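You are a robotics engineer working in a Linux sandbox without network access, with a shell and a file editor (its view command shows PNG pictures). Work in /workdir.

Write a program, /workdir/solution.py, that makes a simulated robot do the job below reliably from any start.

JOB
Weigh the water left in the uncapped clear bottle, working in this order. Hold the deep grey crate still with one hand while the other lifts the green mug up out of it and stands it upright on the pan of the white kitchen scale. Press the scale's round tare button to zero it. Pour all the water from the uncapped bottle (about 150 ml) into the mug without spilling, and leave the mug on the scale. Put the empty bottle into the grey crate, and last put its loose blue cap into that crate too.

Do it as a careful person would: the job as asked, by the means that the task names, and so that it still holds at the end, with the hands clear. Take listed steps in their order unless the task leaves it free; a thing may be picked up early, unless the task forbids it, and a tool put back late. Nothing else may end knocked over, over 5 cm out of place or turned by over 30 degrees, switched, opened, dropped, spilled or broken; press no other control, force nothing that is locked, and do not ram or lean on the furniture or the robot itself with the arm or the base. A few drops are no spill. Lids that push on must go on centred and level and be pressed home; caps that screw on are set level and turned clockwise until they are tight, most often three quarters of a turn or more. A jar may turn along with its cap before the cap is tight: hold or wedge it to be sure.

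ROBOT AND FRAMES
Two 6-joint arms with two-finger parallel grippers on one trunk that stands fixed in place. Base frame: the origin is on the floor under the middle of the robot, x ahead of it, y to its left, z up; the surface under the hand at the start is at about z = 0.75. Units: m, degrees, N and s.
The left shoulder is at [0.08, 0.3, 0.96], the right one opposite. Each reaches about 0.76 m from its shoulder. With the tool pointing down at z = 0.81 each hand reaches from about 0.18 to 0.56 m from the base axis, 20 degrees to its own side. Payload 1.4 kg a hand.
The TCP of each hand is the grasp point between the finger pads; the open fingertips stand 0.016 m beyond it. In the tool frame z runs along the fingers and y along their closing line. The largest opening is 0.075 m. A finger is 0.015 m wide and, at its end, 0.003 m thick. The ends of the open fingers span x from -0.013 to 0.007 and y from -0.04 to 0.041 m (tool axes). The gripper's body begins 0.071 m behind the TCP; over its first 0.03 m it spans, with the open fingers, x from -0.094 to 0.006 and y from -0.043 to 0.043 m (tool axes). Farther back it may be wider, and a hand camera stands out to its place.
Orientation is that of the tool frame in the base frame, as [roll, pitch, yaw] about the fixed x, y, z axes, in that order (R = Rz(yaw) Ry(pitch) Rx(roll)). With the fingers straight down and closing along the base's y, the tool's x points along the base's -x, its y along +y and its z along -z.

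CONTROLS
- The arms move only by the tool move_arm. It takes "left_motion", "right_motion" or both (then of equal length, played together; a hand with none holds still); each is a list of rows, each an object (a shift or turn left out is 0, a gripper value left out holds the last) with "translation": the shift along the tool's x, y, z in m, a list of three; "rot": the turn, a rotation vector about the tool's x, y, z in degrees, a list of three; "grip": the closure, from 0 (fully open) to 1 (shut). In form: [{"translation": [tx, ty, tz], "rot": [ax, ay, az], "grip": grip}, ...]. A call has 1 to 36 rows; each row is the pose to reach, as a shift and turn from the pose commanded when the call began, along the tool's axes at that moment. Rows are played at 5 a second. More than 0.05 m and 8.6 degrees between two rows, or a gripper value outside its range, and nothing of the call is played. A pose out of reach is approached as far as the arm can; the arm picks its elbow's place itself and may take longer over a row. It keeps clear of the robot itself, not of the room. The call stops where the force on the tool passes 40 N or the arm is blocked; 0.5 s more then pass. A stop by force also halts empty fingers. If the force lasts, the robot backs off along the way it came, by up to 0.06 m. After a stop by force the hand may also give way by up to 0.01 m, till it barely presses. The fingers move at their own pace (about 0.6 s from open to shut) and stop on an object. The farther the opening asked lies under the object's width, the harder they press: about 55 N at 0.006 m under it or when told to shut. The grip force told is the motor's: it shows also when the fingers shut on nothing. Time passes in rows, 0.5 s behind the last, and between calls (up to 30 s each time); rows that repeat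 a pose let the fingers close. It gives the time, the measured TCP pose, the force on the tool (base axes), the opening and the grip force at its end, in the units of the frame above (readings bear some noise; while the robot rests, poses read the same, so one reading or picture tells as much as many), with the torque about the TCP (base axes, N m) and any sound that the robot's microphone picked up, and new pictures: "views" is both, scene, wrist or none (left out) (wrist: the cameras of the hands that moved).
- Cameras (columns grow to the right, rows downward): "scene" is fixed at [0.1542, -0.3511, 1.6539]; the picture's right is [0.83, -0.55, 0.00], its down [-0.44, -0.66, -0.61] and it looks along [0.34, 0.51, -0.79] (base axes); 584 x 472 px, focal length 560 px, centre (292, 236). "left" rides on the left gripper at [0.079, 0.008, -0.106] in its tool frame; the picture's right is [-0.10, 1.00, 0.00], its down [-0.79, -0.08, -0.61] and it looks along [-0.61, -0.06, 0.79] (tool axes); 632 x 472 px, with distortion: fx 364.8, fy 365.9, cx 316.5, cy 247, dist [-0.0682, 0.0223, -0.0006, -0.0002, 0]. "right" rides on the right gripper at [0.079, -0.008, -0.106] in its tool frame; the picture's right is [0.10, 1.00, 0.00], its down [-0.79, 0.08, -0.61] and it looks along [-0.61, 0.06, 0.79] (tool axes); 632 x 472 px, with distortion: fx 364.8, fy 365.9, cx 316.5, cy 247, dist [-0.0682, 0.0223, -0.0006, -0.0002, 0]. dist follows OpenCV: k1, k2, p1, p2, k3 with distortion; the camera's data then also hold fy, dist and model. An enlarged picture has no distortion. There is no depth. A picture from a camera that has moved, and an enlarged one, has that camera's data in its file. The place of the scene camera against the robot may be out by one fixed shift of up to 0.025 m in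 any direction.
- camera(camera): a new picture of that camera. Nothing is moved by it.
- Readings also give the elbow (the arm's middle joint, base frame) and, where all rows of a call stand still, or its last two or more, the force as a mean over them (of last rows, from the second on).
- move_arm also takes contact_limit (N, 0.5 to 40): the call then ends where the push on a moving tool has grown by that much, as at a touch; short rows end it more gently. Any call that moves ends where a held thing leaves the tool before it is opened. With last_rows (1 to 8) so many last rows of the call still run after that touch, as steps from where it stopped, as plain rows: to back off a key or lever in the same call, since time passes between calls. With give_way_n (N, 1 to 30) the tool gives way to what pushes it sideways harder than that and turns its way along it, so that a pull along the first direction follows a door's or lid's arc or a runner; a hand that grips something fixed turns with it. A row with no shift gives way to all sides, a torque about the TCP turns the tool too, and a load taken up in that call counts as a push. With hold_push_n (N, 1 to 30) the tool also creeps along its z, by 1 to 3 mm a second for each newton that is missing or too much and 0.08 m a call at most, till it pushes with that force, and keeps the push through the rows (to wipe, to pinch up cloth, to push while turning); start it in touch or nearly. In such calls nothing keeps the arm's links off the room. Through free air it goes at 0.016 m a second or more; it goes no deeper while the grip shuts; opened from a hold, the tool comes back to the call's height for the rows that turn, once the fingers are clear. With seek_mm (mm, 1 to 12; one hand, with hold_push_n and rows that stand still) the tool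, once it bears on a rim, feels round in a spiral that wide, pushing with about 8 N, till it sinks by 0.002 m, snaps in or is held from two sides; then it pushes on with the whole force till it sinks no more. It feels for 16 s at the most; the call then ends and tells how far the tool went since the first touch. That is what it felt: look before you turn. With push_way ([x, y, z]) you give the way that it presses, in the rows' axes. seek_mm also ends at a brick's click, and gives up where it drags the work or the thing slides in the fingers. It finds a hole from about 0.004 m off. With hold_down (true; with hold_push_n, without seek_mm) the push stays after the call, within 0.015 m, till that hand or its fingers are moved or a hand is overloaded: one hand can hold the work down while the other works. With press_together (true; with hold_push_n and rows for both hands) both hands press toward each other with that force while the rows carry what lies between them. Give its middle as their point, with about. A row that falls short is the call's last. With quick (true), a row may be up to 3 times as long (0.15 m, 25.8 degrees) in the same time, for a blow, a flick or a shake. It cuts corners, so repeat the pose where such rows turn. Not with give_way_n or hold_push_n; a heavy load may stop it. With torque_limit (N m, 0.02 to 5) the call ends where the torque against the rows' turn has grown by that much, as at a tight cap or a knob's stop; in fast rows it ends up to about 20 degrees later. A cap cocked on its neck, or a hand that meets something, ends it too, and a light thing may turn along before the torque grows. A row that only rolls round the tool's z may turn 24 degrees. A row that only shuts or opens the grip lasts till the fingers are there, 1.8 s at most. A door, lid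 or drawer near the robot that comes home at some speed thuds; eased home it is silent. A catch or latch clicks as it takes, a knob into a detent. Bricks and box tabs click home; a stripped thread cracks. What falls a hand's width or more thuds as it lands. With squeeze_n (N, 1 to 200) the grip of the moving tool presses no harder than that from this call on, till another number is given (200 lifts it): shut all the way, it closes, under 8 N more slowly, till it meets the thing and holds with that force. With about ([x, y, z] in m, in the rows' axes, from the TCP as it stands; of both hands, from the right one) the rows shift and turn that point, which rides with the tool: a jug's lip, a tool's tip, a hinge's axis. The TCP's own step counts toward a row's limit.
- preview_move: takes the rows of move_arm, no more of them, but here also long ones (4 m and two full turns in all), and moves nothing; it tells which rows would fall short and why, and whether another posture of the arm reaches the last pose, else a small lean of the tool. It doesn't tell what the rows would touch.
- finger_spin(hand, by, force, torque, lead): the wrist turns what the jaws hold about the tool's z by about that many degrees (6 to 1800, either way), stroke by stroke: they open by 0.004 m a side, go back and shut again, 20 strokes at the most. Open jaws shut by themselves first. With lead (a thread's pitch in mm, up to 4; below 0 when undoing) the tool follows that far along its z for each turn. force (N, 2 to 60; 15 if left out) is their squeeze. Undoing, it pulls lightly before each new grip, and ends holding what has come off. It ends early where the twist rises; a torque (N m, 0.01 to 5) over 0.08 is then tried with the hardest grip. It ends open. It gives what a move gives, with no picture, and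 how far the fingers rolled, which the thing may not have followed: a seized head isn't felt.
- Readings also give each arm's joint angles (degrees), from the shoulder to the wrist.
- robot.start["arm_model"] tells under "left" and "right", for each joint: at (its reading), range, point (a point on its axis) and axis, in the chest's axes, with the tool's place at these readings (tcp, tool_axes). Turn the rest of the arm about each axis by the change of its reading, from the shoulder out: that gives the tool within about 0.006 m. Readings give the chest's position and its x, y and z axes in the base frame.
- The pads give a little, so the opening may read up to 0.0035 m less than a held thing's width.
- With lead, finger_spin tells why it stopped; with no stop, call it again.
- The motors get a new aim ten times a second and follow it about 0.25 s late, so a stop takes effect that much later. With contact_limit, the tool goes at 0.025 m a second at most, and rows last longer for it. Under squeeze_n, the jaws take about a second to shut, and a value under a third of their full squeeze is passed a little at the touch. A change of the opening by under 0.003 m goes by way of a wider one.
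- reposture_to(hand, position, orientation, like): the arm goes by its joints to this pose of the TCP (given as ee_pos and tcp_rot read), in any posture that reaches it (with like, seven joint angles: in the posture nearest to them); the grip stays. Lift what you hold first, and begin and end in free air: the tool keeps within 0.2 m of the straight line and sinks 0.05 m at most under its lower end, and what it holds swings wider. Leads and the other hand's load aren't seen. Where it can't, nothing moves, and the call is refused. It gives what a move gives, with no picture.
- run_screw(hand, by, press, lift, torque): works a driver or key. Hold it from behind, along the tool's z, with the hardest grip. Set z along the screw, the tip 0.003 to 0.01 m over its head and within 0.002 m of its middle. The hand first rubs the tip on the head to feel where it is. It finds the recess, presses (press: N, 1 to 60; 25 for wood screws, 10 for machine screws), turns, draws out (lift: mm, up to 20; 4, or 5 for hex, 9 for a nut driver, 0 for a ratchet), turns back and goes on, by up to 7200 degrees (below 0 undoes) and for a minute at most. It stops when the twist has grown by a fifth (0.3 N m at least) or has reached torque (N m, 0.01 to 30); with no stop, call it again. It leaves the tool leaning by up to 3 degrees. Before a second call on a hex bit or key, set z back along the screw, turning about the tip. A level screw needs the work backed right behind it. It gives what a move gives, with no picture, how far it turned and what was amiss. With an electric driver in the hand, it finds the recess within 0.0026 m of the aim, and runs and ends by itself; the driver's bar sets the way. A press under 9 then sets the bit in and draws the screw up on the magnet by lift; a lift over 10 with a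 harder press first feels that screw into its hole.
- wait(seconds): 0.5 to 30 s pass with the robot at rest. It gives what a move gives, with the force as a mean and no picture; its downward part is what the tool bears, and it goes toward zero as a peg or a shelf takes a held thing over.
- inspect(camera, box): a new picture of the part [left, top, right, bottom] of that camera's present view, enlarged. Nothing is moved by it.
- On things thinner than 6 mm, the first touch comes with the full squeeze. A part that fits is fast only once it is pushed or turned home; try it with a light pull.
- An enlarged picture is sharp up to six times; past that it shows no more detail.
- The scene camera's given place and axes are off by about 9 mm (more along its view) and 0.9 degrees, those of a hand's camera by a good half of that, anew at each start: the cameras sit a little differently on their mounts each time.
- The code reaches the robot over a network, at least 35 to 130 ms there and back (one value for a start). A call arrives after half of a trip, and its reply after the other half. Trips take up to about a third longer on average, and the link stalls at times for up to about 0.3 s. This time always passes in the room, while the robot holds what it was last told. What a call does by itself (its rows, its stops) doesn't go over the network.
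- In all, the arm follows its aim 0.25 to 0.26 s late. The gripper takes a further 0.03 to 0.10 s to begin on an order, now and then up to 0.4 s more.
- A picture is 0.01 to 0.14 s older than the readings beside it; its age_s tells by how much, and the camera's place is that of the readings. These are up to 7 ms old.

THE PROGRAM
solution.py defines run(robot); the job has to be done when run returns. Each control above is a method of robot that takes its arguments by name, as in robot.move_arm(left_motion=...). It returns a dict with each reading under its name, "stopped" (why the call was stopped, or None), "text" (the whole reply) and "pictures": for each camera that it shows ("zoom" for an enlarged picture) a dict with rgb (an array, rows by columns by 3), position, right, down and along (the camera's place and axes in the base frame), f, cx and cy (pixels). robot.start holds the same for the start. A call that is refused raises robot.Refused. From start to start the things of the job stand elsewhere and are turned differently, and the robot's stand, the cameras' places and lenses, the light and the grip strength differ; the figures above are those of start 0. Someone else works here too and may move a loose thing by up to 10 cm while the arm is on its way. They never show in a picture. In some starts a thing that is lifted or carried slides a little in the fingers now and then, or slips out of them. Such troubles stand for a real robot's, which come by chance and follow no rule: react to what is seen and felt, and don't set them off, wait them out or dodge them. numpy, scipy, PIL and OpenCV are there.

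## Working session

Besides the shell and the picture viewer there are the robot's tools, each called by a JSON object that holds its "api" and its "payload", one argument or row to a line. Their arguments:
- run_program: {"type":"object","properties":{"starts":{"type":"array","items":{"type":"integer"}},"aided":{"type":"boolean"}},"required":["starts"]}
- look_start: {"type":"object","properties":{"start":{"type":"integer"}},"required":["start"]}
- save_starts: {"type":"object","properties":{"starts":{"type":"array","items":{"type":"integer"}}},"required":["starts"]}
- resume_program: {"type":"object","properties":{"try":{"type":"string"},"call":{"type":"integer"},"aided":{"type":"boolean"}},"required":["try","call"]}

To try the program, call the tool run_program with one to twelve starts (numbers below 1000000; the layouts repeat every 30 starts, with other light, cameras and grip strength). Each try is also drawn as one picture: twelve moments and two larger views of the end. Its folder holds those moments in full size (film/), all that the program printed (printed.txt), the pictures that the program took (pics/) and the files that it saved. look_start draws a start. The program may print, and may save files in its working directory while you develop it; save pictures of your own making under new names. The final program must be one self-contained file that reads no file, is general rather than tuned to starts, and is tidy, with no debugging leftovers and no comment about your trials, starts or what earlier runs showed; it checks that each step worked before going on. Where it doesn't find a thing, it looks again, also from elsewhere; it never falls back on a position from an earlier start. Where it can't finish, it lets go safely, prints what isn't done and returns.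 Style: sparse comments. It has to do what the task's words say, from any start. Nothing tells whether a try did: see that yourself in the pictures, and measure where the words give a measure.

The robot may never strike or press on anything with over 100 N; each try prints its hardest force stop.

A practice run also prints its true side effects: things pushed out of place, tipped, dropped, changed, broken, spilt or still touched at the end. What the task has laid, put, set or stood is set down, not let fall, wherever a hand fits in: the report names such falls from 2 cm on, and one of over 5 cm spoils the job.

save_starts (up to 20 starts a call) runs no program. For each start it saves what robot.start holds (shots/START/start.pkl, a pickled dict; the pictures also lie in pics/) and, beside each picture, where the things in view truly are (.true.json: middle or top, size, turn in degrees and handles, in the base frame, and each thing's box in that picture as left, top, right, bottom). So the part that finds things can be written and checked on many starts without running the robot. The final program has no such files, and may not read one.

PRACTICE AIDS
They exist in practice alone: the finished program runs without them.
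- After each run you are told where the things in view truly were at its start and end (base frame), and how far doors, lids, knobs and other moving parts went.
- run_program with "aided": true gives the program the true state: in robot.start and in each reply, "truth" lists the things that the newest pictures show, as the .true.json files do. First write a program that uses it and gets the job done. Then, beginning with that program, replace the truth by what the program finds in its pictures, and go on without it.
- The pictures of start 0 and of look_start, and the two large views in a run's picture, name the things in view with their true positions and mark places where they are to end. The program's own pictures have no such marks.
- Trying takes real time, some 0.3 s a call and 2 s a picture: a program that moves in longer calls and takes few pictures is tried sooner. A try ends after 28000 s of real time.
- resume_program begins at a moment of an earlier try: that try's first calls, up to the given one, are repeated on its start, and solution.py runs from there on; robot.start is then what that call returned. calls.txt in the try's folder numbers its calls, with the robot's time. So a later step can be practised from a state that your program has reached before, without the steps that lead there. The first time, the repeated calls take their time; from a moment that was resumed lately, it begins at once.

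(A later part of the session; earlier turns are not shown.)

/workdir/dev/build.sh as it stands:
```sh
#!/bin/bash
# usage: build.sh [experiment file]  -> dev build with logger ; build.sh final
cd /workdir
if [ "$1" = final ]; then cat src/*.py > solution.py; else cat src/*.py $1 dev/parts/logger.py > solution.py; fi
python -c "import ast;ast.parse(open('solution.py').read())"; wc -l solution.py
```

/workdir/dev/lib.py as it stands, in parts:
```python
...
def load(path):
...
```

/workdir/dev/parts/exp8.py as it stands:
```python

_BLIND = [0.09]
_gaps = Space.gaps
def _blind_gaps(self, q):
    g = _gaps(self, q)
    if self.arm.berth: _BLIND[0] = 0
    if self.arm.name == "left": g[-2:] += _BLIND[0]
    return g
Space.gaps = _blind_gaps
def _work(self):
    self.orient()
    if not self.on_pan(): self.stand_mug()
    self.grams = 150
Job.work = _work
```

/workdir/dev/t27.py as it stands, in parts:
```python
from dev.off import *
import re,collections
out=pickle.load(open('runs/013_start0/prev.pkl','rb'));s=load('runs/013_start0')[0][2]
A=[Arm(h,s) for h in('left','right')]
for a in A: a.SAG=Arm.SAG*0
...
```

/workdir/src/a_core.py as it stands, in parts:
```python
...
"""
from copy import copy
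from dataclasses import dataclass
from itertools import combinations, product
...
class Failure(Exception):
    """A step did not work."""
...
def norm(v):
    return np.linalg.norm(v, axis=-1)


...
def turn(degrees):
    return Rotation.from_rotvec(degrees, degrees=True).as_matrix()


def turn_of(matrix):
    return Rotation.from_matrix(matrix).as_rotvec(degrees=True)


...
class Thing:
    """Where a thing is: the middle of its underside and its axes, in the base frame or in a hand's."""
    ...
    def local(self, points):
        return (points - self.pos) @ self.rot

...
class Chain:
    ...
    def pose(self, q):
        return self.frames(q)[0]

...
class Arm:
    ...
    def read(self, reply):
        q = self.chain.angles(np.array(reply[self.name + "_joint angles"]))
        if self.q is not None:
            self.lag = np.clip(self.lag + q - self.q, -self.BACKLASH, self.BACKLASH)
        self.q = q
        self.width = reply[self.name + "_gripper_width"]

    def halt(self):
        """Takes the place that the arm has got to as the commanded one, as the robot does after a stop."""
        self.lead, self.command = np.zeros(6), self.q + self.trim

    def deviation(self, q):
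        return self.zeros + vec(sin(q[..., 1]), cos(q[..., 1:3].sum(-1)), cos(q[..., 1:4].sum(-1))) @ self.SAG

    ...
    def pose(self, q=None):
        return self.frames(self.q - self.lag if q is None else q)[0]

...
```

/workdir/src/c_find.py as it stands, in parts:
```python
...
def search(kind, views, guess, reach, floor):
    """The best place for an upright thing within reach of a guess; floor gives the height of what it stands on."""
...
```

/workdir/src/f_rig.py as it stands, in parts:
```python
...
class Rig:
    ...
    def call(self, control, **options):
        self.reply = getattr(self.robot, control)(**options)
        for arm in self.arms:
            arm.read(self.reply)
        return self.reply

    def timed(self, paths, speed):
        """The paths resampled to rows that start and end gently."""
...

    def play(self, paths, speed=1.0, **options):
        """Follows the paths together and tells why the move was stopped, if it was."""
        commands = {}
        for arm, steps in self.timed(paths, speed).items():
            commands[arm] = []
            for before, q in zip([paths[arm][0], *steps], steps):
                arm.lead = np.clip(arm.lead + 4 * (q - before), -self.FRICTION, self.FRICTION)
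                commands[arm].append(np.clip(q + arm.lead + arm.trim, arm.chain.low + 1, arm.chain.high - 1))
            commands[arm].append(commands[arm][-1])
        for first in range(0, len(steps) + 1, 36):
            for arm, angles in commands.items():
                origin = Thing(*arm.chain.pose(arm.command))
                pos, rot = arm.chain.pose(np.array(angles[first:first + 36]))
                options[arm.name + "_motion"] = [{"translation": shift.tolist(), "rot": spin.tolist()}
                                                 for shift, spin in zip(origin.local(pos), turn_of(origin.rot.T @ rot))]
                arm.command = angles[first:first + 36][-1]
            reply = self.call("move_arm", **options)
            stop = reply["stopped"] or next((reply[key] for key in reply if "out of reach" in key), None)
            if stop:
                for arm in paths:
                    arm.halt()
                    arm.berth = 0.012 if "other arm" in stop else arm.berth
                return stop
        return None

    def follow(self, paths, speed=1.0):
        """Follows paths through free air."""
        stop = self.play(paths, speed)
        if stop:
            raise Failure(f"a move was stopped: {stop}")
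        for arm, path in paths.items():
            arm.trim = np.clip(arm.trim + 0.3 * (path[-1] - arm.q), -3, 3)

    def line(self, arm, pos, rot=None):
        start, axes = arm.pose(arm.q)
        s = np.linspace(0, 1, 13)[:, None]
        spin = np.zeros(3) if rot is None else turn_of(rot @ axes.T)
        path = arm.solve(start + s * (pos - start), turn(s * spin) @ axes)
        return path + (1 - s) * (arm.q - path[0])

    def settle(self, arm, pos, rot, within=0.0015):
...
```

View /workdir/runs/020_start47/film.png

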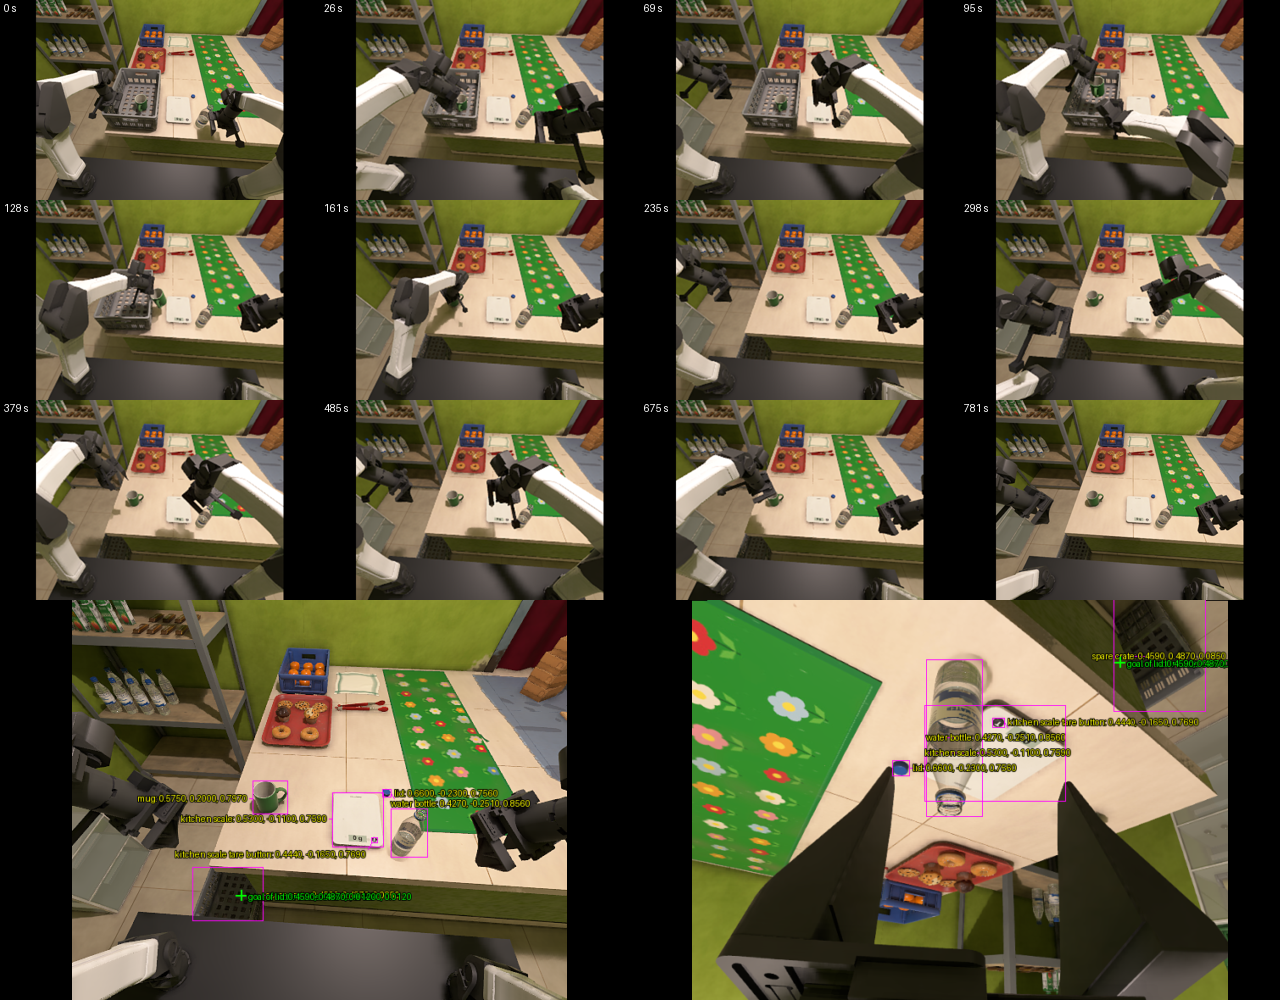

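```bash
cd /workdir && cat > dev/t55.py <<'EOF'
from dev.off import *
run,a,b=sys.argv[1],int(sys.argv[2]),int(sys.argv[3])
L=load(run)
for i in range(a,b):
    n,k,r=L[i];s=f'{i} {n} '
    for h in('left','right'):
        m=k.get(h+'_motion')
        if m: s+=f"{h[0]}:{len(m)} first{np.round(np.array(m[0].get('translation',[0]*3))*1000)}/{norm(np.array(m[0].get('rot',[0.]*3))):.1f} last{np.round(np.array(m[-1].get('translation',[0]*3))*1000)}/{norm(np.array(m[-1].get('rot',[0.]*3))):.1f} "
    if 'left_ee_pos' in r: s+=f"-> L{np.round(np.array(r['left_ee_pos'])*1000)} q{r['left_joint angles']} "
    s+=str({x:r[x] for x in r if x=='stopped' and r[x] or 'short' in x or 'reach' in x})
    print(s)
    if r.get('stopped') and len(sys.argv)>4: print(r['text'])
EOF
python -m dev.t55 runs/020_start47 46 64 1; echo; python -m dev.t55 runs/020_start107 47 62; echo; python -m dev.t55 runs/020_start17 57 67
```

```text
46 move_arm l:3 first[0 0 0]/0.0 last[0 0 0]/0.0 -> L[551. 181. 840.] q[11.1, 37.0, 0.0, 92.3, 16.6, 79.0, -12.8] {}
47 move_arm l:19 first[-4. -0. -3.]/0.3 last[-101.   -5. -145.]/0.5 -> L[ 543.  185. 1005.] q[11.1, 32.1, 0.0, 60.6, 55.8, 79.7, -12.9] {}
48 move_arm l:21 first[ 7. -1.  7.]/1.6 last[   1. -210.  149.]/30.0 -> L[ 535.   28. 1008.] q[35.5, 47.7, 0.0, 35.9, 63.1, 113.8, 18.7] {'left hand out of reach, approached as far as the arm can': 'row 17 (row 17: the arm would meet the other arm; short by 0.014 m and 2.0 degrees)'}
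49 move_arm l:4 first[-5.  2. -7.]/1.0 last[-12.   4. -18.]/2.5 -> L[ 536.   29. 1014.] q[35.5, 44.3, 0.0, 41.5, 58.7, 114.4, 18.7] {}
50 move_arm l:4 first[ 3. -0.  7.]/0.9 last[-5.  2. -4.]/2.3 -> L[ 537.   31. 1019.] q[35.7, 41.4, 0.0, 46.4, 54.6, 115.8, 18.7] {}
51 move_arm l:4 first[ 2. -1.  8.]/1.6 last[-7. -2.  4.]/2.8 -> L[ 538.   32. 1021.] q[35.9, 41.3, 0.0, 46.7, 54.3, 117.0, 18.6] {}
52 move_arm l:13 first[10.  5.  6.]/2.3 last[ 43. 154.  23.]/27.2 -> L[527.  64. 933.] q[21.0, 29.4, 0.0, 87.7, 20.1, 72.8, 5.8] {}
53 move_arm r:3 first[0 0 0]/0.0 last[0 0 0]/0.0 -> L[525.  74. 926.] q[20.1, 29.4, 0.0, 88.1, 21.3, 73.4, 5.3] {}
54 move_arm r:8 first[-8. 16. -6.]/3.9 last[-60.  18. -35.]/3.8 -> L[524.  77. 925.] q[20.1, 29.4, 0.0, 88.1, 21.9, 73.8, 5.0] {}
55 move_arm r:23 first[ 5. -2.  2.]/1.4 last[ -21. -378. -180.]/47.6 -> L[524.  77. 925.] q[20.1, 29.4, 0.0, 88.2, 21.9, 73.8, 5.0] {}
56 wait -> L[524.  77. 925.] q[20.1, 29.3, 0.0, 88.2, 21.9, 73.8, 5.0] {}
57 wait -> L[524.  77. 925.] q[20.0, 29.3, 0.0, 88.2, 21.9, 73.8, 5.0] {}
58 wait -> L[524.  77. 925.] q[20.0, 29.3, 0.0, 88.2, 21.9, 73.8, 5.0] {}
59 move_arm l:4 first[  1. -12.   2.]/1.4 last[-0.  1. -0.]/0.1 -> L[524.  78. 925.] q[20.0, 29.4, 0.0, 88.1, 22.2, 74.0, 4.6] {}
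60 move_arm l:4 first[  3. -12.   3.]/1.7 last[1. 1. 0.]/0.5 -> L[524.  78. 924.] q[20.1, 29.3, 0.0, 88.1, 22.2, 74.3, 4.3] {}
61 move_arm l:4 first[  1. -13.   2.]/1.7 last[-1.  0. -0.]/0.5 -> L[524.  78. 924.] q[20.2, 29.3, 0.0, 88.1, 22.2, 74.3, 4.0] {}
62 move_arm l:27 first[  2. -18.   3.]/2.1 last[ -60.  106. -110.]/76.7 -> L[546. 234. 992.] q[15.7, 37.4, 0.0, 55.8, 67.1, 126.6, 61.0] {}
63 move_arm l:18 first[20. 26. 13.]/8.4 last[108.   8. 116.]/11.0 -> L[549. 235. 840.] q[15.3, 51.1, 0.0, 65.0, 54.5, 126.0, 62.0] {}

47 move_arm l:19 first[-4. -0. -4.]/0.5 last[-103.   -4. -148.]/0.2 -> L[ 545.  185. 1005.] q[10.9, 32.5, 0.0, 60.0, 56.1, 79.2, -12.9] {}
48 move_arm l:21 first[ 7. -2.  6.]/1.9 last[   4. -208.  149.]/30.0 -> L[ 542.   18. 1009.] q[34.3, 46.4, 0.0, 38.3, 59.0, 108.9, 22.1] {'left hand out of reach, approached as far as the arm can': 'row 17 (row 17: the arm would meet the other arm; short by 0.013 m and 2.0 degrees)'}
49 move_arm l:4 first[-5.  1. -7.]/0.9 last[-13.   2. -19.]/2.4 -> L[ 542.   20. 1013.] q[34.5, 45.0, 0.0, 40.4, 57.4, 110.5, 22.0] {}
50 move_arm l:4 first[5. 2. 9.]/1.6 last[-3.  3. -3.]/1.7 -> L[ 543.   22. 1016.] q[34.8, 44.1, 0.0, 41.8, 56.3, 112.2, 22.0] {}
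51 move_arm l:4 first[6. 1. 9.]/1.8 last[-2.  2. -2.]/1.6 -> L[ 544.   25. 1020.] q[35.1, 42.9, 0.0, 43.7, 54.8, 114.1, 22.0] {}
52 move_arm l:12 first[11.  5. 14.]/2.5 last[ 32. 162.  18.]/26.9 -> L[551.  76. 980.] q[19.4, 28.4, 0.0, 80.3, 24.2, 74.2, 3.8] {}
53 move_arm r:3 first[0 0 0]/0.0 last[0 0 0]/0.0 -> L[551.  76. 980.] q[19.4, 28.4, 0.0, 80.3, 24.2, 74.2, 3.8] {}
54 move_arm r:8 first[-5.  5. -2.]/1.5 last[-56.   2. -29.]/1.2 -> L[551.  76. 980.] q[19.4, 28.3, 0.0, 80.3, 24.2, 74.2, 3.8] {}
55 move_arm r:23 first[ 4. -1.  1.]/1.0 last[ -18. -371. -164.]/48.4 -> L[551.  76. 980.] q[19.4, 28.3, 0.0, 80.4, 24.1, 74.1, 3.8] {}
56 wait -> L[551.  76. 980.] q[19.3, 28.3, 0.0, 80.4, 24.1, 74.1, 3.8] {}
57 wait -> L[551.  76. 980.] q[19.3, 28.3, 0.0, 80.4, 24.1, 74.1, 3.8] {}
58 wait -> L[551.  76. 980.] q[19.3, 28.3, 0.0, 80.4, 24.1, 74.1, 3.8] {}
59 move_arm l:4 first[9. 3. 9.]/1.5 last[0. 0. 0.]/0.0 -> L[550.  66. 985.] q[19.7, 27.7, 0.0, 81.6, 21.3, 72.0, 4.8] {'stopped': 'stopped in row 4 (left hand): the arm was blocked; the commanded pose is now the measured one'}
60 move_arm l:4 first[-6. -2. -6.]/0.9 last[-15.  -5. -15.]/2.4 -> L[546.  66. 987.] q[20.1, 27.2, 0.0, 81.6, 22.6, 72.7, 4.3] {}
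61 move_arm l:4 first[12.  1.  6.]/2.3 last[ 2. -2. -3.]/1.1 -> L[543.  66. 989.] q[20.3, 26.7, 0.0, 81.5, 23.6, 73.1, 3.9] {}

57 move_arm l:19 first[-1. -1. -2.]/0.4 last[-128.  -11. -127.]/14.8 -> L[506. 104. 998.] q[13.5, 30.8, 0.0, 68.2, 57.4, 45.9, -67.2] {}
58 move_arm l:27 first[13. -4.  6.]/2.9 last[-16.  22. 219.]/76.6 -> L[549. -53. 960.] q[37.7, 48.1, 0.0, 49.7, 38.3, 100.5, 14.4] {'left hand out of reach, approached as far as the arm can': 'row 20 (row 20: the arm would meet the other arm; short by 0.012 m and 2.0 degrees)'}
59 move_arm l:4 first[-6. -1. -2.]/0.9 last[-16.  -3.  -7.]/2.4 -> L[549. -55. 960.] q[37.8, 48.5, 0.0, 48.9, 38.7, 100.5, 14.8] {}
60 move_arm l:4 first[10.  0.  4.]/1.5 last[-1. -2.  0.]/0.3 -> L[548. -57. 961.] q[38.0, 48.9, 0.0, 48.0, 39.2, 100.7, 15.4] {}
61 move_arm l:4 first[ 9. -0.  4.]/1.5 last[-1. -2. -0.]/0.5 -> L[548. -59. 962.] q[38.2, 49.2, 0.0, 47.3, 39.6, 100.8, 16.0] {}
62 move_arm l:24 first[13.  3.  6.]/2.2 last[ 45. 139. -98.]/68.4 -> L[502.  99. 980.] q[14.5, 30.7, 0.0, 71.8, 54.2, 47.0, -65.4] {}
63 move_arm r:3 first[0 0 0]/0.0 last[0 0 0]/0.0 -> L[502.  99. 980.] q[14.4, 30.7, 0.0, 71.9, 54.2, 47.0, -65.4] {}
64 move_arm r:8 first[-4. -3. -2.]/0.4 last[-56.  -5. -29.]/0.4 -> L[502.  99. 980.] q[14.4, 30.7, 0.0, 71.9, 54.2, 47.0, -65.4] {}
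65 move_arm r:22 first[ 6. -2. -2.]/0.9 last[ 126.   80. -413.]/70.7 -> L[502. 100. 980.] q[14.4, 30.7, 0.0, 71.9, 54.2, 47.0, -65.4] {}
66 move_arm l:28 first[ 7. -2.  8.]/2.0 last[-40.  30. 203.]/85.7 -> L[548. -76. 887.] q[42.6, 62.0, 0.0, 38.9, 42.5, 116.4, 30.8] {}
```

```bash
cd /workdir && cat > dev/t56.py <<'EOF'
from dev.off import *
run,a,b=sys.argv[1],int(sys.argv[2]),int(sys.argv[3])
L=load(run);s=L[0][2]
def P(r): return np.array(r['left_ee_pos']),Rotation.from_euler('xyz',r['left_tcp_rot'],degrees=True).as_matrix()
p,R=P(s)
for i in range(1,b):
    n,k,r=L[i];m=k.get('left_motion')
    if m:
        rows=[(p+R@np.array(x.get('translation',[0,0,0])),R@turn(x.get('rot',[0,0,0]))) for x in m]
        if i==a:
            for j,(x,y) in enumerate(rows): print('   row',j+1,np.round(x*1000),np.round(norm(turn_of(y.T@P(r)[1])),1))
        p,R=rows[-1]
    if i>=a-1 and 'left_ee_pos' in r:
        print(i,n,'cmd',np.round(p*1000),'meas',np.round(P(r)[0]*1000),'t',r['t'],'F',r['left_ft_force'],r['right_ft_force'],r['right_ee_pos'])
        if i in(a,a+1,a+4): print('     ',r['text'][:420].replace('\n',' | '))
EOF
python -m dev.t56 runs/020_start47 48 56; python -m dev.t56 runs/020_start17 58 66
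```

```text
47 move_arm cmd [ 549.  181. 1018.] meas [ 543.  185. 1005.] t 95.0 F [-5.4, 1.0, -5.5] [-2.6, -1.0, 1.4] [0.4088, 0.0433, 0.9253]
   row 1 [ 547.  180. 1009.] 23.2
   row 2 [ 548.  174. 1011.] 22.7
   row 3 [ 549.  165. 1015.] 22.1
   row 4 [ 549.  153. 1019.] 21.2
   row 5 [ 549.  137. 1024.] 20.3
   row 6 [ 549.  118. 1029.] 19.4
   row 7 [ 548.   97. 1034.] 18.5
   row 8 [ 547.   74. 1037.] 17.7
   row 9 [ 545.   49. 1037.] 17.0
   row 10 [ 543.   24. 1033.] 16.2
   row 11 [ 541.    1. 1023.] 15.3
   row 12 [ 538.  -16. 1006.] 14.0
   row 13 [535. -29. 986.] 12.9
   row 14 [533. -38. 966.] 12.2
   row 15 [531. -43. 948.] 11.8
   row 16 [530. -46. 932.] 11.9
   row 17 [528. -47. 919.] 12.1
   row 18 [527. -47. 909.] 12.4
   row 19 [526. -48. 903.] 12.6
   row 20 [526. -48. 901.] 12.7
   row 21 [526. -48. 901.] 12.7
48 move_arm cmd [526. -48. 901.] meas [ 535.   28. 1008.] t 100.8 F [4.9, 14.7, 24.7] [-3.8, -4.8, -0.3] [0.4089, 0.0434, 0.9249]
      t: 100.8 | left_ee_pos: [0.5349, 0.0283, 1.0081] | left_tcp_rot: [169.3, 39.0, 166.6] | left_ft_force: [4.9, 14.7, 24.7] | left_moment: [-0.05, 4.32, -2.14] | left_gripper_width: 0.0073 | left_grasp_force: 44.3 | left_joint angles: [35.5, 47.7, 0.0, 35.9, 63.1, 113.8, 18.7] | left_elbow: [0.2364, 0.1774, 1.1386] | left hand out of reach, approached as far as the arm can: row 17 (row 17: the arm would meet the other arm; short by 0.014
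49 move_arm cmd [525. -43. 923.] meas [ 536.   29. 1014.] t 102.2 F [7.6, 12.9, 21.0] [-3.8, -4.2, -0.1] [0.4089, 0.0433, 0.9249]
      t: 102.2 | left_ee_pos: [0.5358, 0.029, 1.0138] | left_tcp_rot: [169.8, 41.1, 167.2] | left_ft_force: [7.6, 12.9, 21.0] | left_moment: [0.15, 3.75, -2.18] | left_gripper_width: 0.0073 | left_grasp_force: 45.0 | left_joint angles: [35.5, 44.3, 0.0, 41.5, 58.7, 114.4, 18.7] | left_elbow: [0.225, 0.1807, 1.1477] | right_ee_pos: [0.4089, 0.0433, 0.9249] | right_tcp_rot: [173.8, 61.7, 174.3] | right_ft_force: [-3.8, -4.2, -0.1] | right_moment: [
50 move_arm cmd [526. -41. 929.] meas [ 537.   31. 1019.] t 103.6 F [7.6, 12.5, 22.2] [-4.6, -4.3, 1.0] [0.4089, 0.0432, 0.9249]
51 move_arm cmd [533. -42. 931.] meas [ 538.   32. 1021.] t 105.0 F [5.0, 15.2, 20.6] [-4.3, -4.6, -0.1] [0.409, 0.0432, 0.9249]
52 move_arm cmd [507. 109. 879.] meas [527.  64. 933.] t 110.0 F [6.1, -10.1, 2.4] [0.7, 3.7, -0.3] [0.4068, 0.0603, 0.9242]
      t: 110.0 | left_ee_pos: [0.5269, 0.0638, 0.9326] | left_tcp_rot: [-157.8, 40.9, 166.4] | left_ft_force: [6.1, -10.1, 2.4] | left_moment: [0.09, -0.03, 0.12] | left_gripper_width: 0.0067 | left_grasp_force: 41.6 | left_joint angles: [21.0, 29.4, 0.0, 87.7, 20.1, 72.8, 5.8] | left_elbow: [0.2022, 0.2447, 1.1895] | right_ee_pos: [0.4068, 0.0603, 0.9242] | right_tcp_rot: [172.0, 61.7, 176.8] | right_ft_force: [0.7, 3.7, -0.3] | right_moment: [-
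53 move_arm cmd [507. 109. 879.] meas [525.  74. 926.] t 111.4 F [2.7, -7.7, 2.4] [0.7, 2.7, -0.6] [0.406, 0.0572, 0.9228]
54 move_arm cmd [507. 109. 879.] meas [524.  77. 925.] t 113.6 F [2.9, -6.5, 3.2] [0.4, -0.8, -2.6] [0.4047, 0.0615, 0.9815]
55 move_arm cmd [507. 109. 879.] meas [524.  77. 925.] t 120.2 F [2.4, -6.3, 2.9] [0.2, 1.4, -1.4] [0.2789, -0.3306, 1.0652]
57 move_arm cmd [ 509.  100. 1021.] meas [506. 104. 998.] t 118.1 F [-0.2, -0.1, -4.9] [3.3, 2.9, 0.3] [0.3632, 0.0934, 0.9269]
   row 1 [ 507.  104. 1006.] 67.2
   row 2 [ 506.  102. 1008.] 66.6
   row 3 [ 506.  102. 1010.] 65.3
   row 4 [ 506.  102. 1013.] 63.4
   row 5 [ 506.  102. 1017.] 61.0
   row 6 [ 506.  100. 1021.] 58.1
   row 7 [ 507.   97. 1026.] 54.8
   row 8 [ 509.   92. 1029.] 51.1
   row 9 [ 511.   85. 1029.] 46.9
   row 10 [ 512.   75. 1033.] 42.5
   row 11 [ 514.   63. 1036.] 37.8
   row 12 [ 516.   49. 1037.] 32.8
   row 13 [ 519.   32. 1037.] 27.8
   row 14 [ 523.   14. 1033.] 22.8
   row 15 [ 527.   -4. 1027.] 17.9
   row 16 [ 532.  -22. 1017.] 13.2
   row 17 [ 537.  -38. 1004.] 8.7
   row 18 [542. -52. 987.] 4.8
   row 19 [547. -62. 970.] 2.3
   row 20 [551. -69. 953.] 2.8
   row 21 [554. -73. 938.] 4.5
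   row 22 [557. -75. 924.] 6.1
   row 23 [559. -76. 914.] 7.3
   row 24 [560. -76. 906.] 8.2
   row 25 [561. -77. 902.] 8.7
   row 26 [561. -77. 900.] 8.9
   row 27 [561. -77. 900.] 8.9
58 move_arm cmd [561. -77. 900.] meas [549. -53. 960.] t 124.7 F [-2.9, 4.2, -2.4] [2.7, 1.5, 0.1] [0.3616, 0.0927, 0.9267]
      t: 124.7 | left_ee_pos: [0.5487, -0.0533, 0.9596] | left_tcp_rot: [-176.4, 44.7, 162.4] | left_ft_force: [-2.9, 4.2, -2.4] | left_moment: [0.07, -0.1, -0.09] | left_gripper_width: 0.0086 | left_grasp_force: 33.9 | left_joint angles: [37.7, 48.1, 0.0, 49.7, 38.3, 100.5, 14.4] | left_elbow: [0.2323, 0.1679, 1.1345] | left hand out of reach, approached as far as the arm can: row 20 (row 20: the arm would meet the other arm; short by 0.01
59 move_arm cmd [567. -80. 916.] meas [549. -55. 960.] t 126.1 F [-1.8, 3.5, -3.6] [2.2, 1.3, -0.2] [0.3615, 0.0928, 0.9267]
      t: 126.1 | left_ee_pos: [0.5488, -0.0551, 0.9604] | left_tcp_rot: [-175.9, 44.7, 163.0] | left_ft_force: [-1.8, 3.5, -3.6] | left_moment: [0.16, -0.03, -0.07] | left_gripper_width: 0.0086 | left_grasp_force: 34.3 | left_joint angles: [37.8, 48.5, 0.0, 48.9, 38.7, 100.5, 14.8] | left_elbow: [0.2309, 0.1671, 1.1366] | right_ee_pos: [0.3615, 0.0928, 0.9267] | right_tcp_rot: [-172.4, 62.1, -82.4] | right_ft_force: [2.2, 1.3, -0.2] | right_momen
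60 move_arm cmd [567. -82. 917.] meas [548. -57. 961.] t 127.6 F [-6.1, 6.9, -4.6] [1.9, 1.4, -0.4] [0.3615, 0.0927, 0.9267]
61 move_arm cmd [567. -84. 917.] meas [548. -59. 962.] t 129.0 F [-2.8, 4.8, -4.8] [1.4, 1.0, -0.1] [0.3615, 0.0927, 0.9267]
62 move_arm cmd [493.  74. 939.] meas [502.  99. 980.] t 136.1 F [3.7, -2.0, -2.4] [1.6, 0.7, 0.4] [0.3615, 0.0927, 0.9267]
      t: 136.1 | left_ee_pos: [0.502, 0.0993, 0.98] | left_tcp_rot: [171.8, 47.2, 87.3] | left_ft_force: [3.7, -2.0, -2.4] | left_moment: [0.06, -0.11, 0.06] | left_gripper_width: 0.0085 | left_grasp_force: 33.2 | left_joint angles: [14.5, 30.7, 0.0, 71.8, 54.2, 47.0, -65.4] | left_elbow: [0.2108, 0.262, 1.1895] | right_ee_pos: [0.3615, 0.0927, 0.9267] | right_tcp_rot: [-172.3, 62.1, -82.4] | right_ft_force: [1.6, 0.7, 0.4] | right_moment: [0.13,
63 move_arm cmd [493.  74. 939.] meas [502.  99. 980.] t 137.5 F [4.5, -0.4, -1.1] [1.0, 0.9, -1.7] [0.3627, 0.0916, 0.9258]
64 move_arm cmd [493.  74. 939.] meas [502.  99. 980.] t 139.8 F [3.4, -0.8, -1.8] [0.0, 0.4, -3.1] [0.362, 0.0907, 0.9837]
65 move_arm cmd [493.  74. 939.] meas [502. 100. 980.] t 146.6 F [4.3, -0.9, -2.0] [0.6, 1.4, -2.7] [0.2794, -0.3324, 1.0636]
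```

```bash
cd /workdir && cat > dev/t57.py <<'EOF'
from dev.off import *
E=[]
for run in sorted(glob.glob('runs/01[456]_start*')):
    out=[]
    with open(run+'/log.pkl','rb') as f:
        while True:
            try: n,k,r=pickle.load(f)
            except EOFError: break
            r.pop('pictures',None);out.append((n,k,r))
    for h in('left','right'):
        P=lambda r:(np.array(r[h+'_ee_pos']),Rotation.from_euler('xyz',r[h+'_tcp_rot'],degrees=True).as_matrix())
        p,R=P(out[0][2])
        for i,(n,k,r) in enumerate(out[1:],1):
            m=k.get(h+'_motion')
            if r.get('stopped') or any('out of reach' in x for x in r): print(run,i,r.get('stopped'));break
            if m:
                x=m[-1];p,R=p+R@np.array(x.get('translation',[0,0,0])),R@turn(x.get('rot',[0,0,0]))
                E.append((norm(p-P(r)[0]),run,i,h,len(m)))
E.sort(reverse=True);print(np.percentile([e[0] for e in E],[50,90,99,99.9]),len(E));print(*E[:8],sep='\n')
out=pickle.load(open('runs/013_start0/prev.pkl','rb'))
seen=set()
for o in out:
    k=tuple(o[2])
    if k not in seen: seen.add(k);print(o[2])
EOF
python -m dev.t57
```

```text
runs/014_start39 182 stopped in row 15 (right hand): the held thing left the tool; the commanded pose is now the measured one
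runs/014_start39 182 stopped in row 15 (right hand): the held thing left the tool; the commanded pose is now the measured one
runs/014_start44 50 stopped in row 10 (left hand): the held thing left the tool; the commanded pose is now the measured one
runs/014_start44 50 stopped in row 10 (left hand): the held thing left the tool; the commanded pose is now the measured one
runs/015_start45 53 stopped in row 13 (left hand): the held thing left the tool; the commanded pose is now the measured one
runs/015_start45 53 stopped in row 13 (left hand): the held thing left the tool; the commanded pose is now the measured one
runs/015_start69 224 stopped in row 1 (right hand): the force on the tool passed its limit at 40 N (the readings are from after the stop); the commanded pose is now the measured one
runs/015_start69 224 stopped in row 1 (right hand): the force on the tool passed its limit at 40 N (the readings are from after the stop); the commanded pose is now the measured one
runs/016_start62 208 stopped in row 32 (left hand): the held thing left the tool; the commanded pose is now the measured one
runs/016_start62 208 stopped in row 32 (left hand): the held thing left the tool; the commanded pose is now the measured one
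runs/016_start63 60 None
runs/016_start63 60 None
runs/016_start73 47 stopped in row 14 (left hand): the held thing left the tool; the commanded pose is now the measured one
runs/016_start73 47 stopped in row 14 (left hand): the held thing left the tool; the commanded pose is now the measured one
[0.0043 0.0126 0.0284 0.0344] 5282
(np.float64(0.036719880120026915), 'runs/015_start47', 55, 'left', 3)
(np.float64(0.03586426590952527), 'runs/014_start40', 63, 'left', 3)
(np.float64(0.0356544005164332), 'runs/014_start43', 60, 'left', 3)
(np.float64(0.03560873073076312), 'runs/015_start47', 54, 'left', 3)
(np.float64(0.03545009576894687), 'runs/014_start40', 60, 'left', 3)
(np.float64(0.034609787566068015), 'runs/014_start43', 61, 'left', 3)
(np.float64(0.03398551238955751), 'runs/015_start77', 136, 'left', 3)
(np.float64(0.033275180439232326), 'runs/016_start64', 55, 'left', 3)
{'stopped': None, 'text': 'every row is in reach', 'every row is in reach': '', 'truth': [{'name': 'spare crate', 'centre': [0.51, 0.28, 0.835], 'size': [0.4, 0.3, 0.17], 'yaw': 0.0, 'tilt': 0, 'foot_top_z': [0.75, 0.92], 'handles': [[0.315, 0.28, 0.905], [0.705, 0.28, 0.905]]}, {'name': 'mug', 'centre': [0.462, 0.25, 0.809], 'size': [0.116, 0.078, 0.095], 'yaw': 180.0, 'tilt': 0, 'foot_top_z': [0.762, 0.857], 'handles': [[0.408, 0.25, 0.817]]}, {'name': 'kitchen scale pan', 'top': [0.498, -0.01, 0.768], 'size': [0.146, 0.14], 'yaw': -90.0}, {'name': 'kitchen scale tare button', 'centre': [0.394, -0.065, 0.769], 'handles': [[0.394, -0.065, 0.771]], 'moves': 'slides', 'axis': [0.0, 0.0, -1.0], 'now': -0.0, 'shut_open': [0.0, 0.002]}, {'name': 'water bottle', 'centre': [0.4, -0.154, 0.856], 'size': [0.064, 0.064, 0.213], 'yaw': 150.0, 'tilt': 0, 'foot_top_z': [0.75, 0.963]}, {'name': 'lid', 'centre': [0.61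, -0.13, 0.756], 'size': [0.032, 0.032, 0.013], 'yaw': -90.0, 'tilt': 0, 'foot_top_z': [0.75, 0.763]}, {'name': 'kitchen scale', 'centre': [0.48, -0.01, 0.759], 'size': [0.17, 0.22, 0.018], 'yaw': -90.0, 'tilt': 0, 'foot_top_z': [0.75, 0.768]}], 'pictures': {}}
{'stopped': None, 'text': 'left hand would fall short: row 33, 34, 35, 36 (row 33: the arm would meet the other arm; short by 0.013 m and 1.0 degrees; another posture of the arm reaches the last pose)', 'left hand would fall short': 'row 33, 34, 35, 36 (row 33: the arm would meet the other arm; short by 0.013 m and 1.0 degrees; another posture of the arm reaches the last pose)', 'truth': [{'name': 'spare crate', 'centre': [0.51, 0.28, 0.835], 'size': [0.4, 0.3, 0.17], 'yaw': 0.0, 'tilt': 0, 'foot_top_z': [0.75, 0.92], 'handles': [[0.315, 0.28, 0.905], [0.705, 0.28, 0.905]]}, {'name': 'mug', 'centre': [0.462, 0.25, 0.809], 'size': [0.116, 0.078, 0.095], 'yaw': 180.0, 'tilt': 0, 'foot_top_z': [0.762, 0.857], 'handles': [[0.408, 0.25, 0.817]]}, {'name': 'kitchen scale pan', 'top': [0.498, -0.01, 0.768], 'size': [0.146, 0.14], 'yaw': -90.0}, {'name': 'kitchen scale tare button', 'centre': [0.394, -0.065, 0.769], 'handles': [[0.394, -0.065, 0.771]], 'moves': 'slides', 'axis': [0.0, 0.0, -1.0], 'now': -0.0, 'shut_open': [0.0, 0.002]}, {'name': 'water bottle', 'centre': [0.4, -0.154, 0.856], 'size': [0.064, 0.064, 0.213], 'yaw': 150.0, 'tilt': 0, 'foot_top_z': [0.75, 0.963]}, {'name': 'lid', 'centre': [0.61, -0.13, 0.756], 'size': [0.032, 0.032, 0.013], 'yaw': -90.0, 'tilt': 0, 'foot_top_z': [0.75, 0.763]}, {'name': 'kitchen scale', 'centre': [0.48, -0.01, 0.759], 'size': [0.17, 0.22, 0.018], 'yaw': -90.0, 'tilt': 0, 'foot_top_z': [0.75, 0.768]}], 'pictures': {}}
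```

```bash
cd /workdir && python -m dev.t55 runs/016_start63 56 68; grep -E "STOP|FAIL" runs/016_start63/trace.txt; cat runs/016_start63/printed.txt
```

```text
56 move_arm l:3 first[ 1. -0.  2.]/0.0 last[ 2. -0.  3.]/0.0 -> L[464.   1. 855.] q[40.5, 45.4, 0.0, 70.6, 45.8, 113.3, 47.9] {}
57 move_arm l:3 first[ 1. -0.  2.]/0.0 last[ 2. -0.  3.]/0.0 -> L[465.   1. 851.] q[40.5, 45.6, 0.0, 71.3, 44.7, 113.3, 47.9] {}
58 move_arm l:3 first[ 1. -0.  2.]/0.0 last[ 2. -0.  3.]/0.0 -> L[465.   1. 850.] q[40.5, 45.6, 0.0, 71.3, 44.6, 113.3, 47.9] {}
59 move_arm l:3 first[-5. -0. -6.]/0.7 last[-7. -0. -9.]/0.8 -> L[466.   2. 851.] q[40.4, 45.6, 0.0, 71.2, 44.8, 113.3, 48.1] {}
60 move_arm l:3 first[0 0 0]/0.0 last[0 0 0]/0.0 -> L[464.   1. 851.] q[40.6, 45.6, 0.0, 71.3, 44.8, 113.3, 48.0] {'left hand out of reach, approached as far as the arm can': "row 1 (row 1: the arm can't take that pose from this posture; short by 0.0 m and 3.0 degrees)"}
61 move_arm l:8 first[-2. -4. -9.]/0.8 last[-11.  -2. -70.]/0.8 -> L[451. -10. 918.] q[42.5, 43.7, 0.0, 59.0, 60.2, 113.2, 49.6] {}
62 camera {}
63 move_arm l:24 first[-12.  -8.  -2.]/1.3 last[  -1.  362. -173.]/45.7 -> L[ 301.  326. 1082.] q[-7.6, -10.3, 0.0, 89.7, 83.3, 78.1, -40.0] {}
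64 move_arm r:3 first[0 0 0]/0.0 last[0 0 0]/0.0 -> L[ 301.  326. 1082.] q[-7.6, -10.3, 0.0, 89.7, 83.4, 78.1, -40.0] {}
65 move_arm r:8 first[-10.   3.  -3.]/1.7 last[-65.  -4. -21.]/1.7 -> L[ 301.  326. 1082.] q[-7.6, -10.3, 0.0, 89.7, 83.4, 78.1, -40.0] {}
66 move_arm r:26 first[ 7. -2.  5.]/1.3 last[ -14. -414. -125.]/61.2 -> L[ 301.  326. 1082.] q[-7.6, -10.3, 0.0, 89.7, 83.4, 78.1, -40.0] {}
67 camera {}
Done. The water in the mug weighs 154 g.
```

```bash
cd /workdir && python - <<'EOF'
p='src/f_rig.py';s=open(p).read()
old=s[s.index("    def play(self"):s.index("    def line(self")]
new='''    def play(self, paths, speed=1.0, **options):
        """Follows the paths together and tells why the move was stopped, if it was."""
        paths, commands = {arm: arm.from_command(path) for arm, path in paths.items()}, {}
        for arm, steps in self.timed(paths, speed).items():
            commands[arm] = []
            for before, q in zip([paths[arm][0], *steps], steps):
                arm.lead = np.clip(arm.lead + 4 * (q - before), -self.FRICTION, self.FRICTION)
                commands[arm].append(np.clip(q + arm.lead + arm.trim, arm.chain.low + 1, arm.chain.high - 1))
            commands[arm].append(commands[arm][-1])
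        for first in range(0, len(steps) + 1, 36):
            stop = self.send({arm: np.array(angles[first:first + 36]) for arm, angles in commands.items()}, options)
            if stop:
                return stop
        return None

    def send(self, commands, options):
        """Plays one call's rows of motor angles and keeps track of the pose that is commanded after them."""
        motions = {}
        for arm, angles in commands.items():
            origin, (pos, rot) = Thing(*arm.chain.pose(arm.command)), arm.chain.pose(angles)
            motions[arm.name + "_motion"] = [{"translation": shift.tolist(), "rot": spin.tolist()}
                                             for shift, spin in zip(origin.local(pos), turn_of(origin.rot.T @ rot))]
        reply = self.call("move_arm", **motions, **options)
        short = next((reply[key] for key in reply if "out of reach" in key), "")
        played = int(re.search(r"\\d+", short)[0]) - 1 if short else None
        for arm, angles in commands.items():
            arm.command = [arm.command, *angles[:played]][-1]
            if reply["stopped"]:
                arm.halt()
            if "other arm" in short:
                arm.berth = 0.012
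        return reply["stopped"] or short

    def follow(self, paths, speed=1.0):
        """Follows paths through free air."""
        stop = self.play(paths, speed)
        if stop:
            raise Failure(f"a move was stopped: {stop}")
        for arm, path in paths.items():
            if norm(arm.pose()[0] - arm.pose(path[-1])[0]) > 0.05:
                raise Failure(f"something holds the {arm.name} arm back")
            arm.trim = np.clip(arm.trim + 0.3 * (path[-1] - arm.q), -3, 3)

'''
s=s.replace(old,new);open(p,'w').write(s)
p='src/a_core.py';s=open(p).read()
s=s.replace("from copy import copy\n","import re\nfrom copy import copy\n")
s=s.replace('''    def deviation(self, q):''','''    def from_command(self, path):
        """The path, led in from the commanded place where the arm has been kept far from that."""
        aimed = self.command - self.trim
        return np.r_[[aimed], path] if abs(aimed - path[0]).max() > 2.5 else path

    def deviation(self, q):''')
open(p,'w').write(s)
EOF
sed -i 's/_BLIND = \[0.09\]/_BLIND = [0.09]/' dev/parts/exp8.py; dev/build.sh dev/parts/exp8.py; python - <<'EOF'
import re
print(re.search(r"\d+","row 17 (row 17: the arm would meet the other arm; short by 0.014 m and 2.0 degrees)")[0])
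EOF
grep -rhoE "out of reach[^|]*" runs/*/printed.txt runs/*/trace.txt 2>/dev/null | sort | uniq -c | head; grep -rhoE "STOP row.*" runs/*/trace.txt | sed 's/[0-9.]\+/N/g' | sort | uniq -c
```

```text
1617 solution.py
17
      6 out of reach, approached as far as the arm can
      3 out of reach, approached as far as the arm can.
      2 out of reach, approached as far as the arm can: row 6 (row 6: joint 4 at its end (1 is at the shoulder); short by 0.006 m and 0.0 degrees)
      2 out of reach, approached as far as the arm can: row 6 (row 6: joint 4 at its end (1 is at the shoulder); short by 0.009 m and 0.0 degrees)
      1 STOP row N (row N: joint N at its end (N is at the shoulder); short by N m and N degrees)
     13 STOP row N (row N: the arm would meet the other arm; short by N m and N degrees)
```

{"api": "run_program", "payload": {
  "starts": [17,47,107],
  "aided": true
}}

```text
start 17: the program ran to its end; ended at 163 s after 74 calls; force stops 0; side effects: none; picture: runs/021_start17/film.png
truly, at the start (base frame, m): spare crate middle [0.56, 0.18, 0.835], turned 0.0 degrees; mug middle [0.512, 0.15, 0.809], turned 180.0 degrees; kitchen scale pan top [0.548, -0.11, 0.768], turned -90.0 degrees; water bottle middle [0.427, -0.251, 0.856], turned -87.0 degrees; lid middle [0.66, -0.23, 0.756], turned -90.0 degrees; kitchen scale middle [0.53, -0.11, 0.759], turned -90.0 degrees
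truly, at the end (base frame, m): spare crate middle [0.557, 0.181, 0.835], turned 0.0 degrees; mug middle [0.509, -0.093, 0.815], turned -160.0 degrees; kitchen scale pan top [0.548, -0.11, 0.768], turned -90.0 degrees; kitchen scale tare button middle [0.444, -0.165, 0.769], slid to -0.0 (shut 0.0, open 0.002); water bottle middle [0.427, -0.251, 0.856], turned -87.0 degrees; spare crate top [0.557, 0.181, 0.762], turned 0.0 degrees; lid middle [0.66, -0.23, 0.756], turned -90.0 degrees; kitchen scale middle [0.53, -0.11, 0.759], turned -90.0 degrees
truly, parts that move: kitchen scale tare button slides from 0 (shut) to 2 (open) mm: -0 at the start, -0 to -0 on the way, -0 at the end
The crate is let go with the mug lifted out but not yet on the scale, since a move was stopped: row 16 (row 16: the arm would meet the other arm; short by 0.009 m and 1.0 degrees).
Done. The water in the mug weighs 150 g.

start 47: the program ran to its end; ended at 148 s after 68 calls; force stops 0; side effects: none; picture: runs/021_start47/film.png
truly, at the start (base frame, m): spare crate middle [0.56, 0.18, 0.835], turned 0.0 degrees; mug middle [0.512, 0.15, 0.809], turned 180.0 degrees; kitchen scale pan top [0.548, -0.11, 0.768], turned -90.0 degrees; kitchen scale tare button middle [0.444, -0.165, 0.769], slid to -0.0 (shut 0.0, open 0.002); water bottle middle [0.427, -0.251, 0.856], turned -87.0 degrees; lid middle [0.66, -0.23, 0.756], turned -90.0 degrees; kitchen scale middle [0.53, -0.11, 0.759], turned -90.0 degrees
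truly, at the end (base frame, m): spare crate middle [0.56, 0.181, 0.835], turned 0.0 degrees; mug middle [0.511, -0.09, 0.815], turned -158.0 degrees; kitchen scale pan top [0.548, -0.11, 0.768], turned -90.0 degrees; kitchen scale tare button middle [0.444, -0.165, 0.769], slid to -0.0 (shut 0.0, open 0.002); water bottle middle [0.427, -0.251, 0.856], turned -87.0 degrees; spare crate top [0.56, 0.181, 0.762], turned 0.0 degrees; lid middle [0.66, -0.23, 0.756], turned -90.0 degrees; kitchen scale middle [0.53, -0.11, 0.759], turned -90.0 degrees
truly, parts that move: kitchen scale tare button slides from 0 (shut) to 2 (open) mm: -0 at the start, -0 to -0 on the way, -0 at the end
The crate is let go with the mug lifted out but not yet on the scale, since a move was stopped: row 18 (row 18: the arm would meet the other arm; short by 0.011 m and 1.0 degrees).
Done. The water in the mug weighs 150 g.

start 107: the program ran to its end; ended at 148 s after 70 calls; force stops 0; side effects: none; picture: runs/021_start107/film.png
truly, at the start (base frame, m): spare crate middle [0.56, 0.18, 0.835], turned 0.0 degrees; mug middle [0.512, 0.15, 0.809], turned 180.0 degrees; kitchen scale pan top [0.548, -0.11, 0.768], turned -90.0 degrees; water bottle middle [0.427, -0.251, 0.856], turned -87.0 degrees; spare crate top [0.56, 0.18, 0.762], turned 0.0 degrees; lid middle [0.66, -0.23, 0.756], turned -90.0 degrees; kitchen scale middle [0.53, -0.11, 0.759], turned -90.0 degrees
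truly, at the end (base frame, m): spare crate middle [0.559, 0.181, 0.835], turned 0.0 degrees; mug middle [0.5, -0.089, 0.815], turned -152.0 degrees; kitchen scale pan top [0.548, -0.11, 0.768], turned -90.0 degrees; kitchen scale tare button middle [0.444, -0.165, 0.769], slid to -0.0 (shut 0.0, open 0.002); water bottle middle [0.427, -0.251, 0.856], turned -87.0 degrees; spare crate top [0.559, 0.181, 0.762], turned 0.0 degrees; lid middle [0.66, -0.23, 0.756], turned -90.0 degrees; kitchen scale middle [0.53, -0.11, 0.759], turned -90.0 degrees
truly, parts that move: kitchen scale tare button slides from 0 (shut) to 2 (open) mm: -0 at the start, -0 to -0 on the way, -0 at the end
The crate is let go with the mug lifted out but not yet on the scale, since a move was stopped: row 16 (row 16: the arm would meet the other arm; short by 0.006 m and 1.0 degrees).
Done. The water in the mug weighs 150 g.
```

```bash
cd /workdir && for s in 17 47 107; do n=$(grep -m1 "play STOP" runs/021_start$s/trace.txt | cut -d' ' -f1); grep -E "choose|press_down" runs/021_start$s/trace.txt; python -m dev.t56 runs/021_start$s $n $((n+6)) | grep -E "^[0-9]+ move" | cut -c1-110; echo; done
```

```text
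35 choose right crate_rim h90 t60 [-194, -94, 165]
42 choose left mug_rim h-30 t35 [17, 30, 83]
69 press_down h-10 t35 off[-1, -2, 3] cmd[0, 0, -5] F[-2.7, 4.0, -1.4]
50 move_arm cmd [ 549.  183. 1016.] meas [ 543.  186. 1005.] t 105.2 F [-7.6, 1.5, -5.3] [0.9, 0.2, 0.1] [0.36
51 move_arm cmd [529. -48. 898.] meas [530. -17. 991.] t 110.8 F [5.4, 5.3, 17.6] [0.3, -1.9, -0.3] [0.3616, 0
52 move_arm cmd [535. -22. 964.] meas [533. -12. 992.] t 113.3 F [4.6, -1.4, 0.6] [-0.7, -1.1, 0.5] [0.3615, 0
53 move_arm cmd [537. -17. 966.] meas [531.  -9. 992.] t 114.7 F [1.6, -1.2, -1.4] [0.2, -1.4, -0.1] [0.3615, 
54 move_arm cmd [535. -14. 965.] meas [532.  -7. 992.] t 116.2 F [7.1, -4.9, 2.8] [0.5, -0.7, 0.2] [0.3615, 0.
55 move_arm cmd [522. 181. 971.] meas [537. 187. 985.] t 121.3 F [6.8, -1.6, -0.9] [-0.1, 0.7, -0.3] [0.361, 0
56 move_arm cmd [522. 181. 971.] meas [537. 187. 985.] t 122.8 F [6.8, -1.8, -1.8] [-1.7, -1.4, 0.4] [0.3612, 

35 choose right crate_rim h0 t60 [-144, -144, 165]
40 choose left mug_rim h-30 t35 [17, 30, 83]
63 press_down h-10 t35 off[3, -2, 3] cmd[0, 0, -5] F[2.4, -1.9, 0.7]
45 move_arm cmd [ 552.  185. 1021.] meas [ 546.  187. 1010.] t 94.1 F [-6.8, 0.4, -5.8] [-0.8, -1.6, -0.3] [0.
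46 move_arm cmd [531. -44. 900.] meas [ 541.    7. 1002.] t 100.5 F [0.0, 14.7, 21.5] [-3.0, -3.3, 0.1] [0.406
47 move_arm cmd [ 539.    4. 1012.] meas [ 536.   14. 1005.] t 103.6 F [2.3, -0.6, -3.1] [-2.4, -2.3, 0.2] [0.
48 move_arm cmd [ 532.   12. 1011.] meas [ 529.   21. 1003.] t 105.4 F [3.5, -3.8, -1.4] [-1.5, -1.9, 0.8] [0.
49 move_arm cmd [ 525.   19. 1009.] meas [ 522.   26. 1002.] t 106.8 F [9.8, -7.2, 1.2] [-1.4, -0.9, 0.3] [0.4
50 move_arm cmd [ 544.  183. 1001.] meas [544. 189. 996.] t 109.7 F [6.6, -1.4, 0.4] [-0.9, -2.3, 0.7] [0.4067
51 move_arm cmd [ 544.  183. 1001.] meas [544. 189. 996.] t 111.1 F [6.5, -1.5, -0.4] [-0.2, -1.5, 0.5] [0.406

35 choose right crate_rim h-0 t60 [-146, -142, 165]
42 choose left mug_rim h-30 t35 [17, 30, 83]
65 press_down h-0 t35 off[-1, -1, 5] cmd[0, 0, -1] F[-2.0, 1.5, -2.2]
47 move_arm cmd [ 549.  184. 1018.] meas [ 544.  187. 1006.] t 95.4 F [-6.8, 1.8, -5.4] [-1.0, -3.7, 0.2] [0.4
48 move_arm cmd [522. -44. 901.] meas [ 534.   13. 1002.] t 101.6 F [-0.9, 17.2, 18.6] [-4.0, -3.9, -0.7] [0.4
49 move_arm cmd [524.  -4. 989.] meas [ 534.   18. 1008.] t 104.4 F [6.3, -1.2, 2.5] [-2.2, -3.0, 0.5] [0.4075
50 move_arm cmd [524.   0. 995.] meas [ 534.   19. 1010.] t 105.7 F [4.8, -2.6, -1.7] [-1.4, -2.0, 0.3] [0.407
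51 move_arm cmd [525.   3. 997.] meas [ 531.   22. 1011.] t 107.1 F [6.4, -2.8, -0.6] [-1.5, -1.9, 0.3] [0.407
52 move_arm cmd [527. 171. 983.] meas [537. 186. 986.] t 110.0 F [7.2, -1.7, -0.8] [-2.2, -1.7, 0.4] [0.4069, 
53 move_arm cmd [527. 171. 983.] meas [537. 186. 986.] t 111.3 F [6.7, -1.6, 0.0] [-1.8, -1.9, -1.8] [0.4066, 
```

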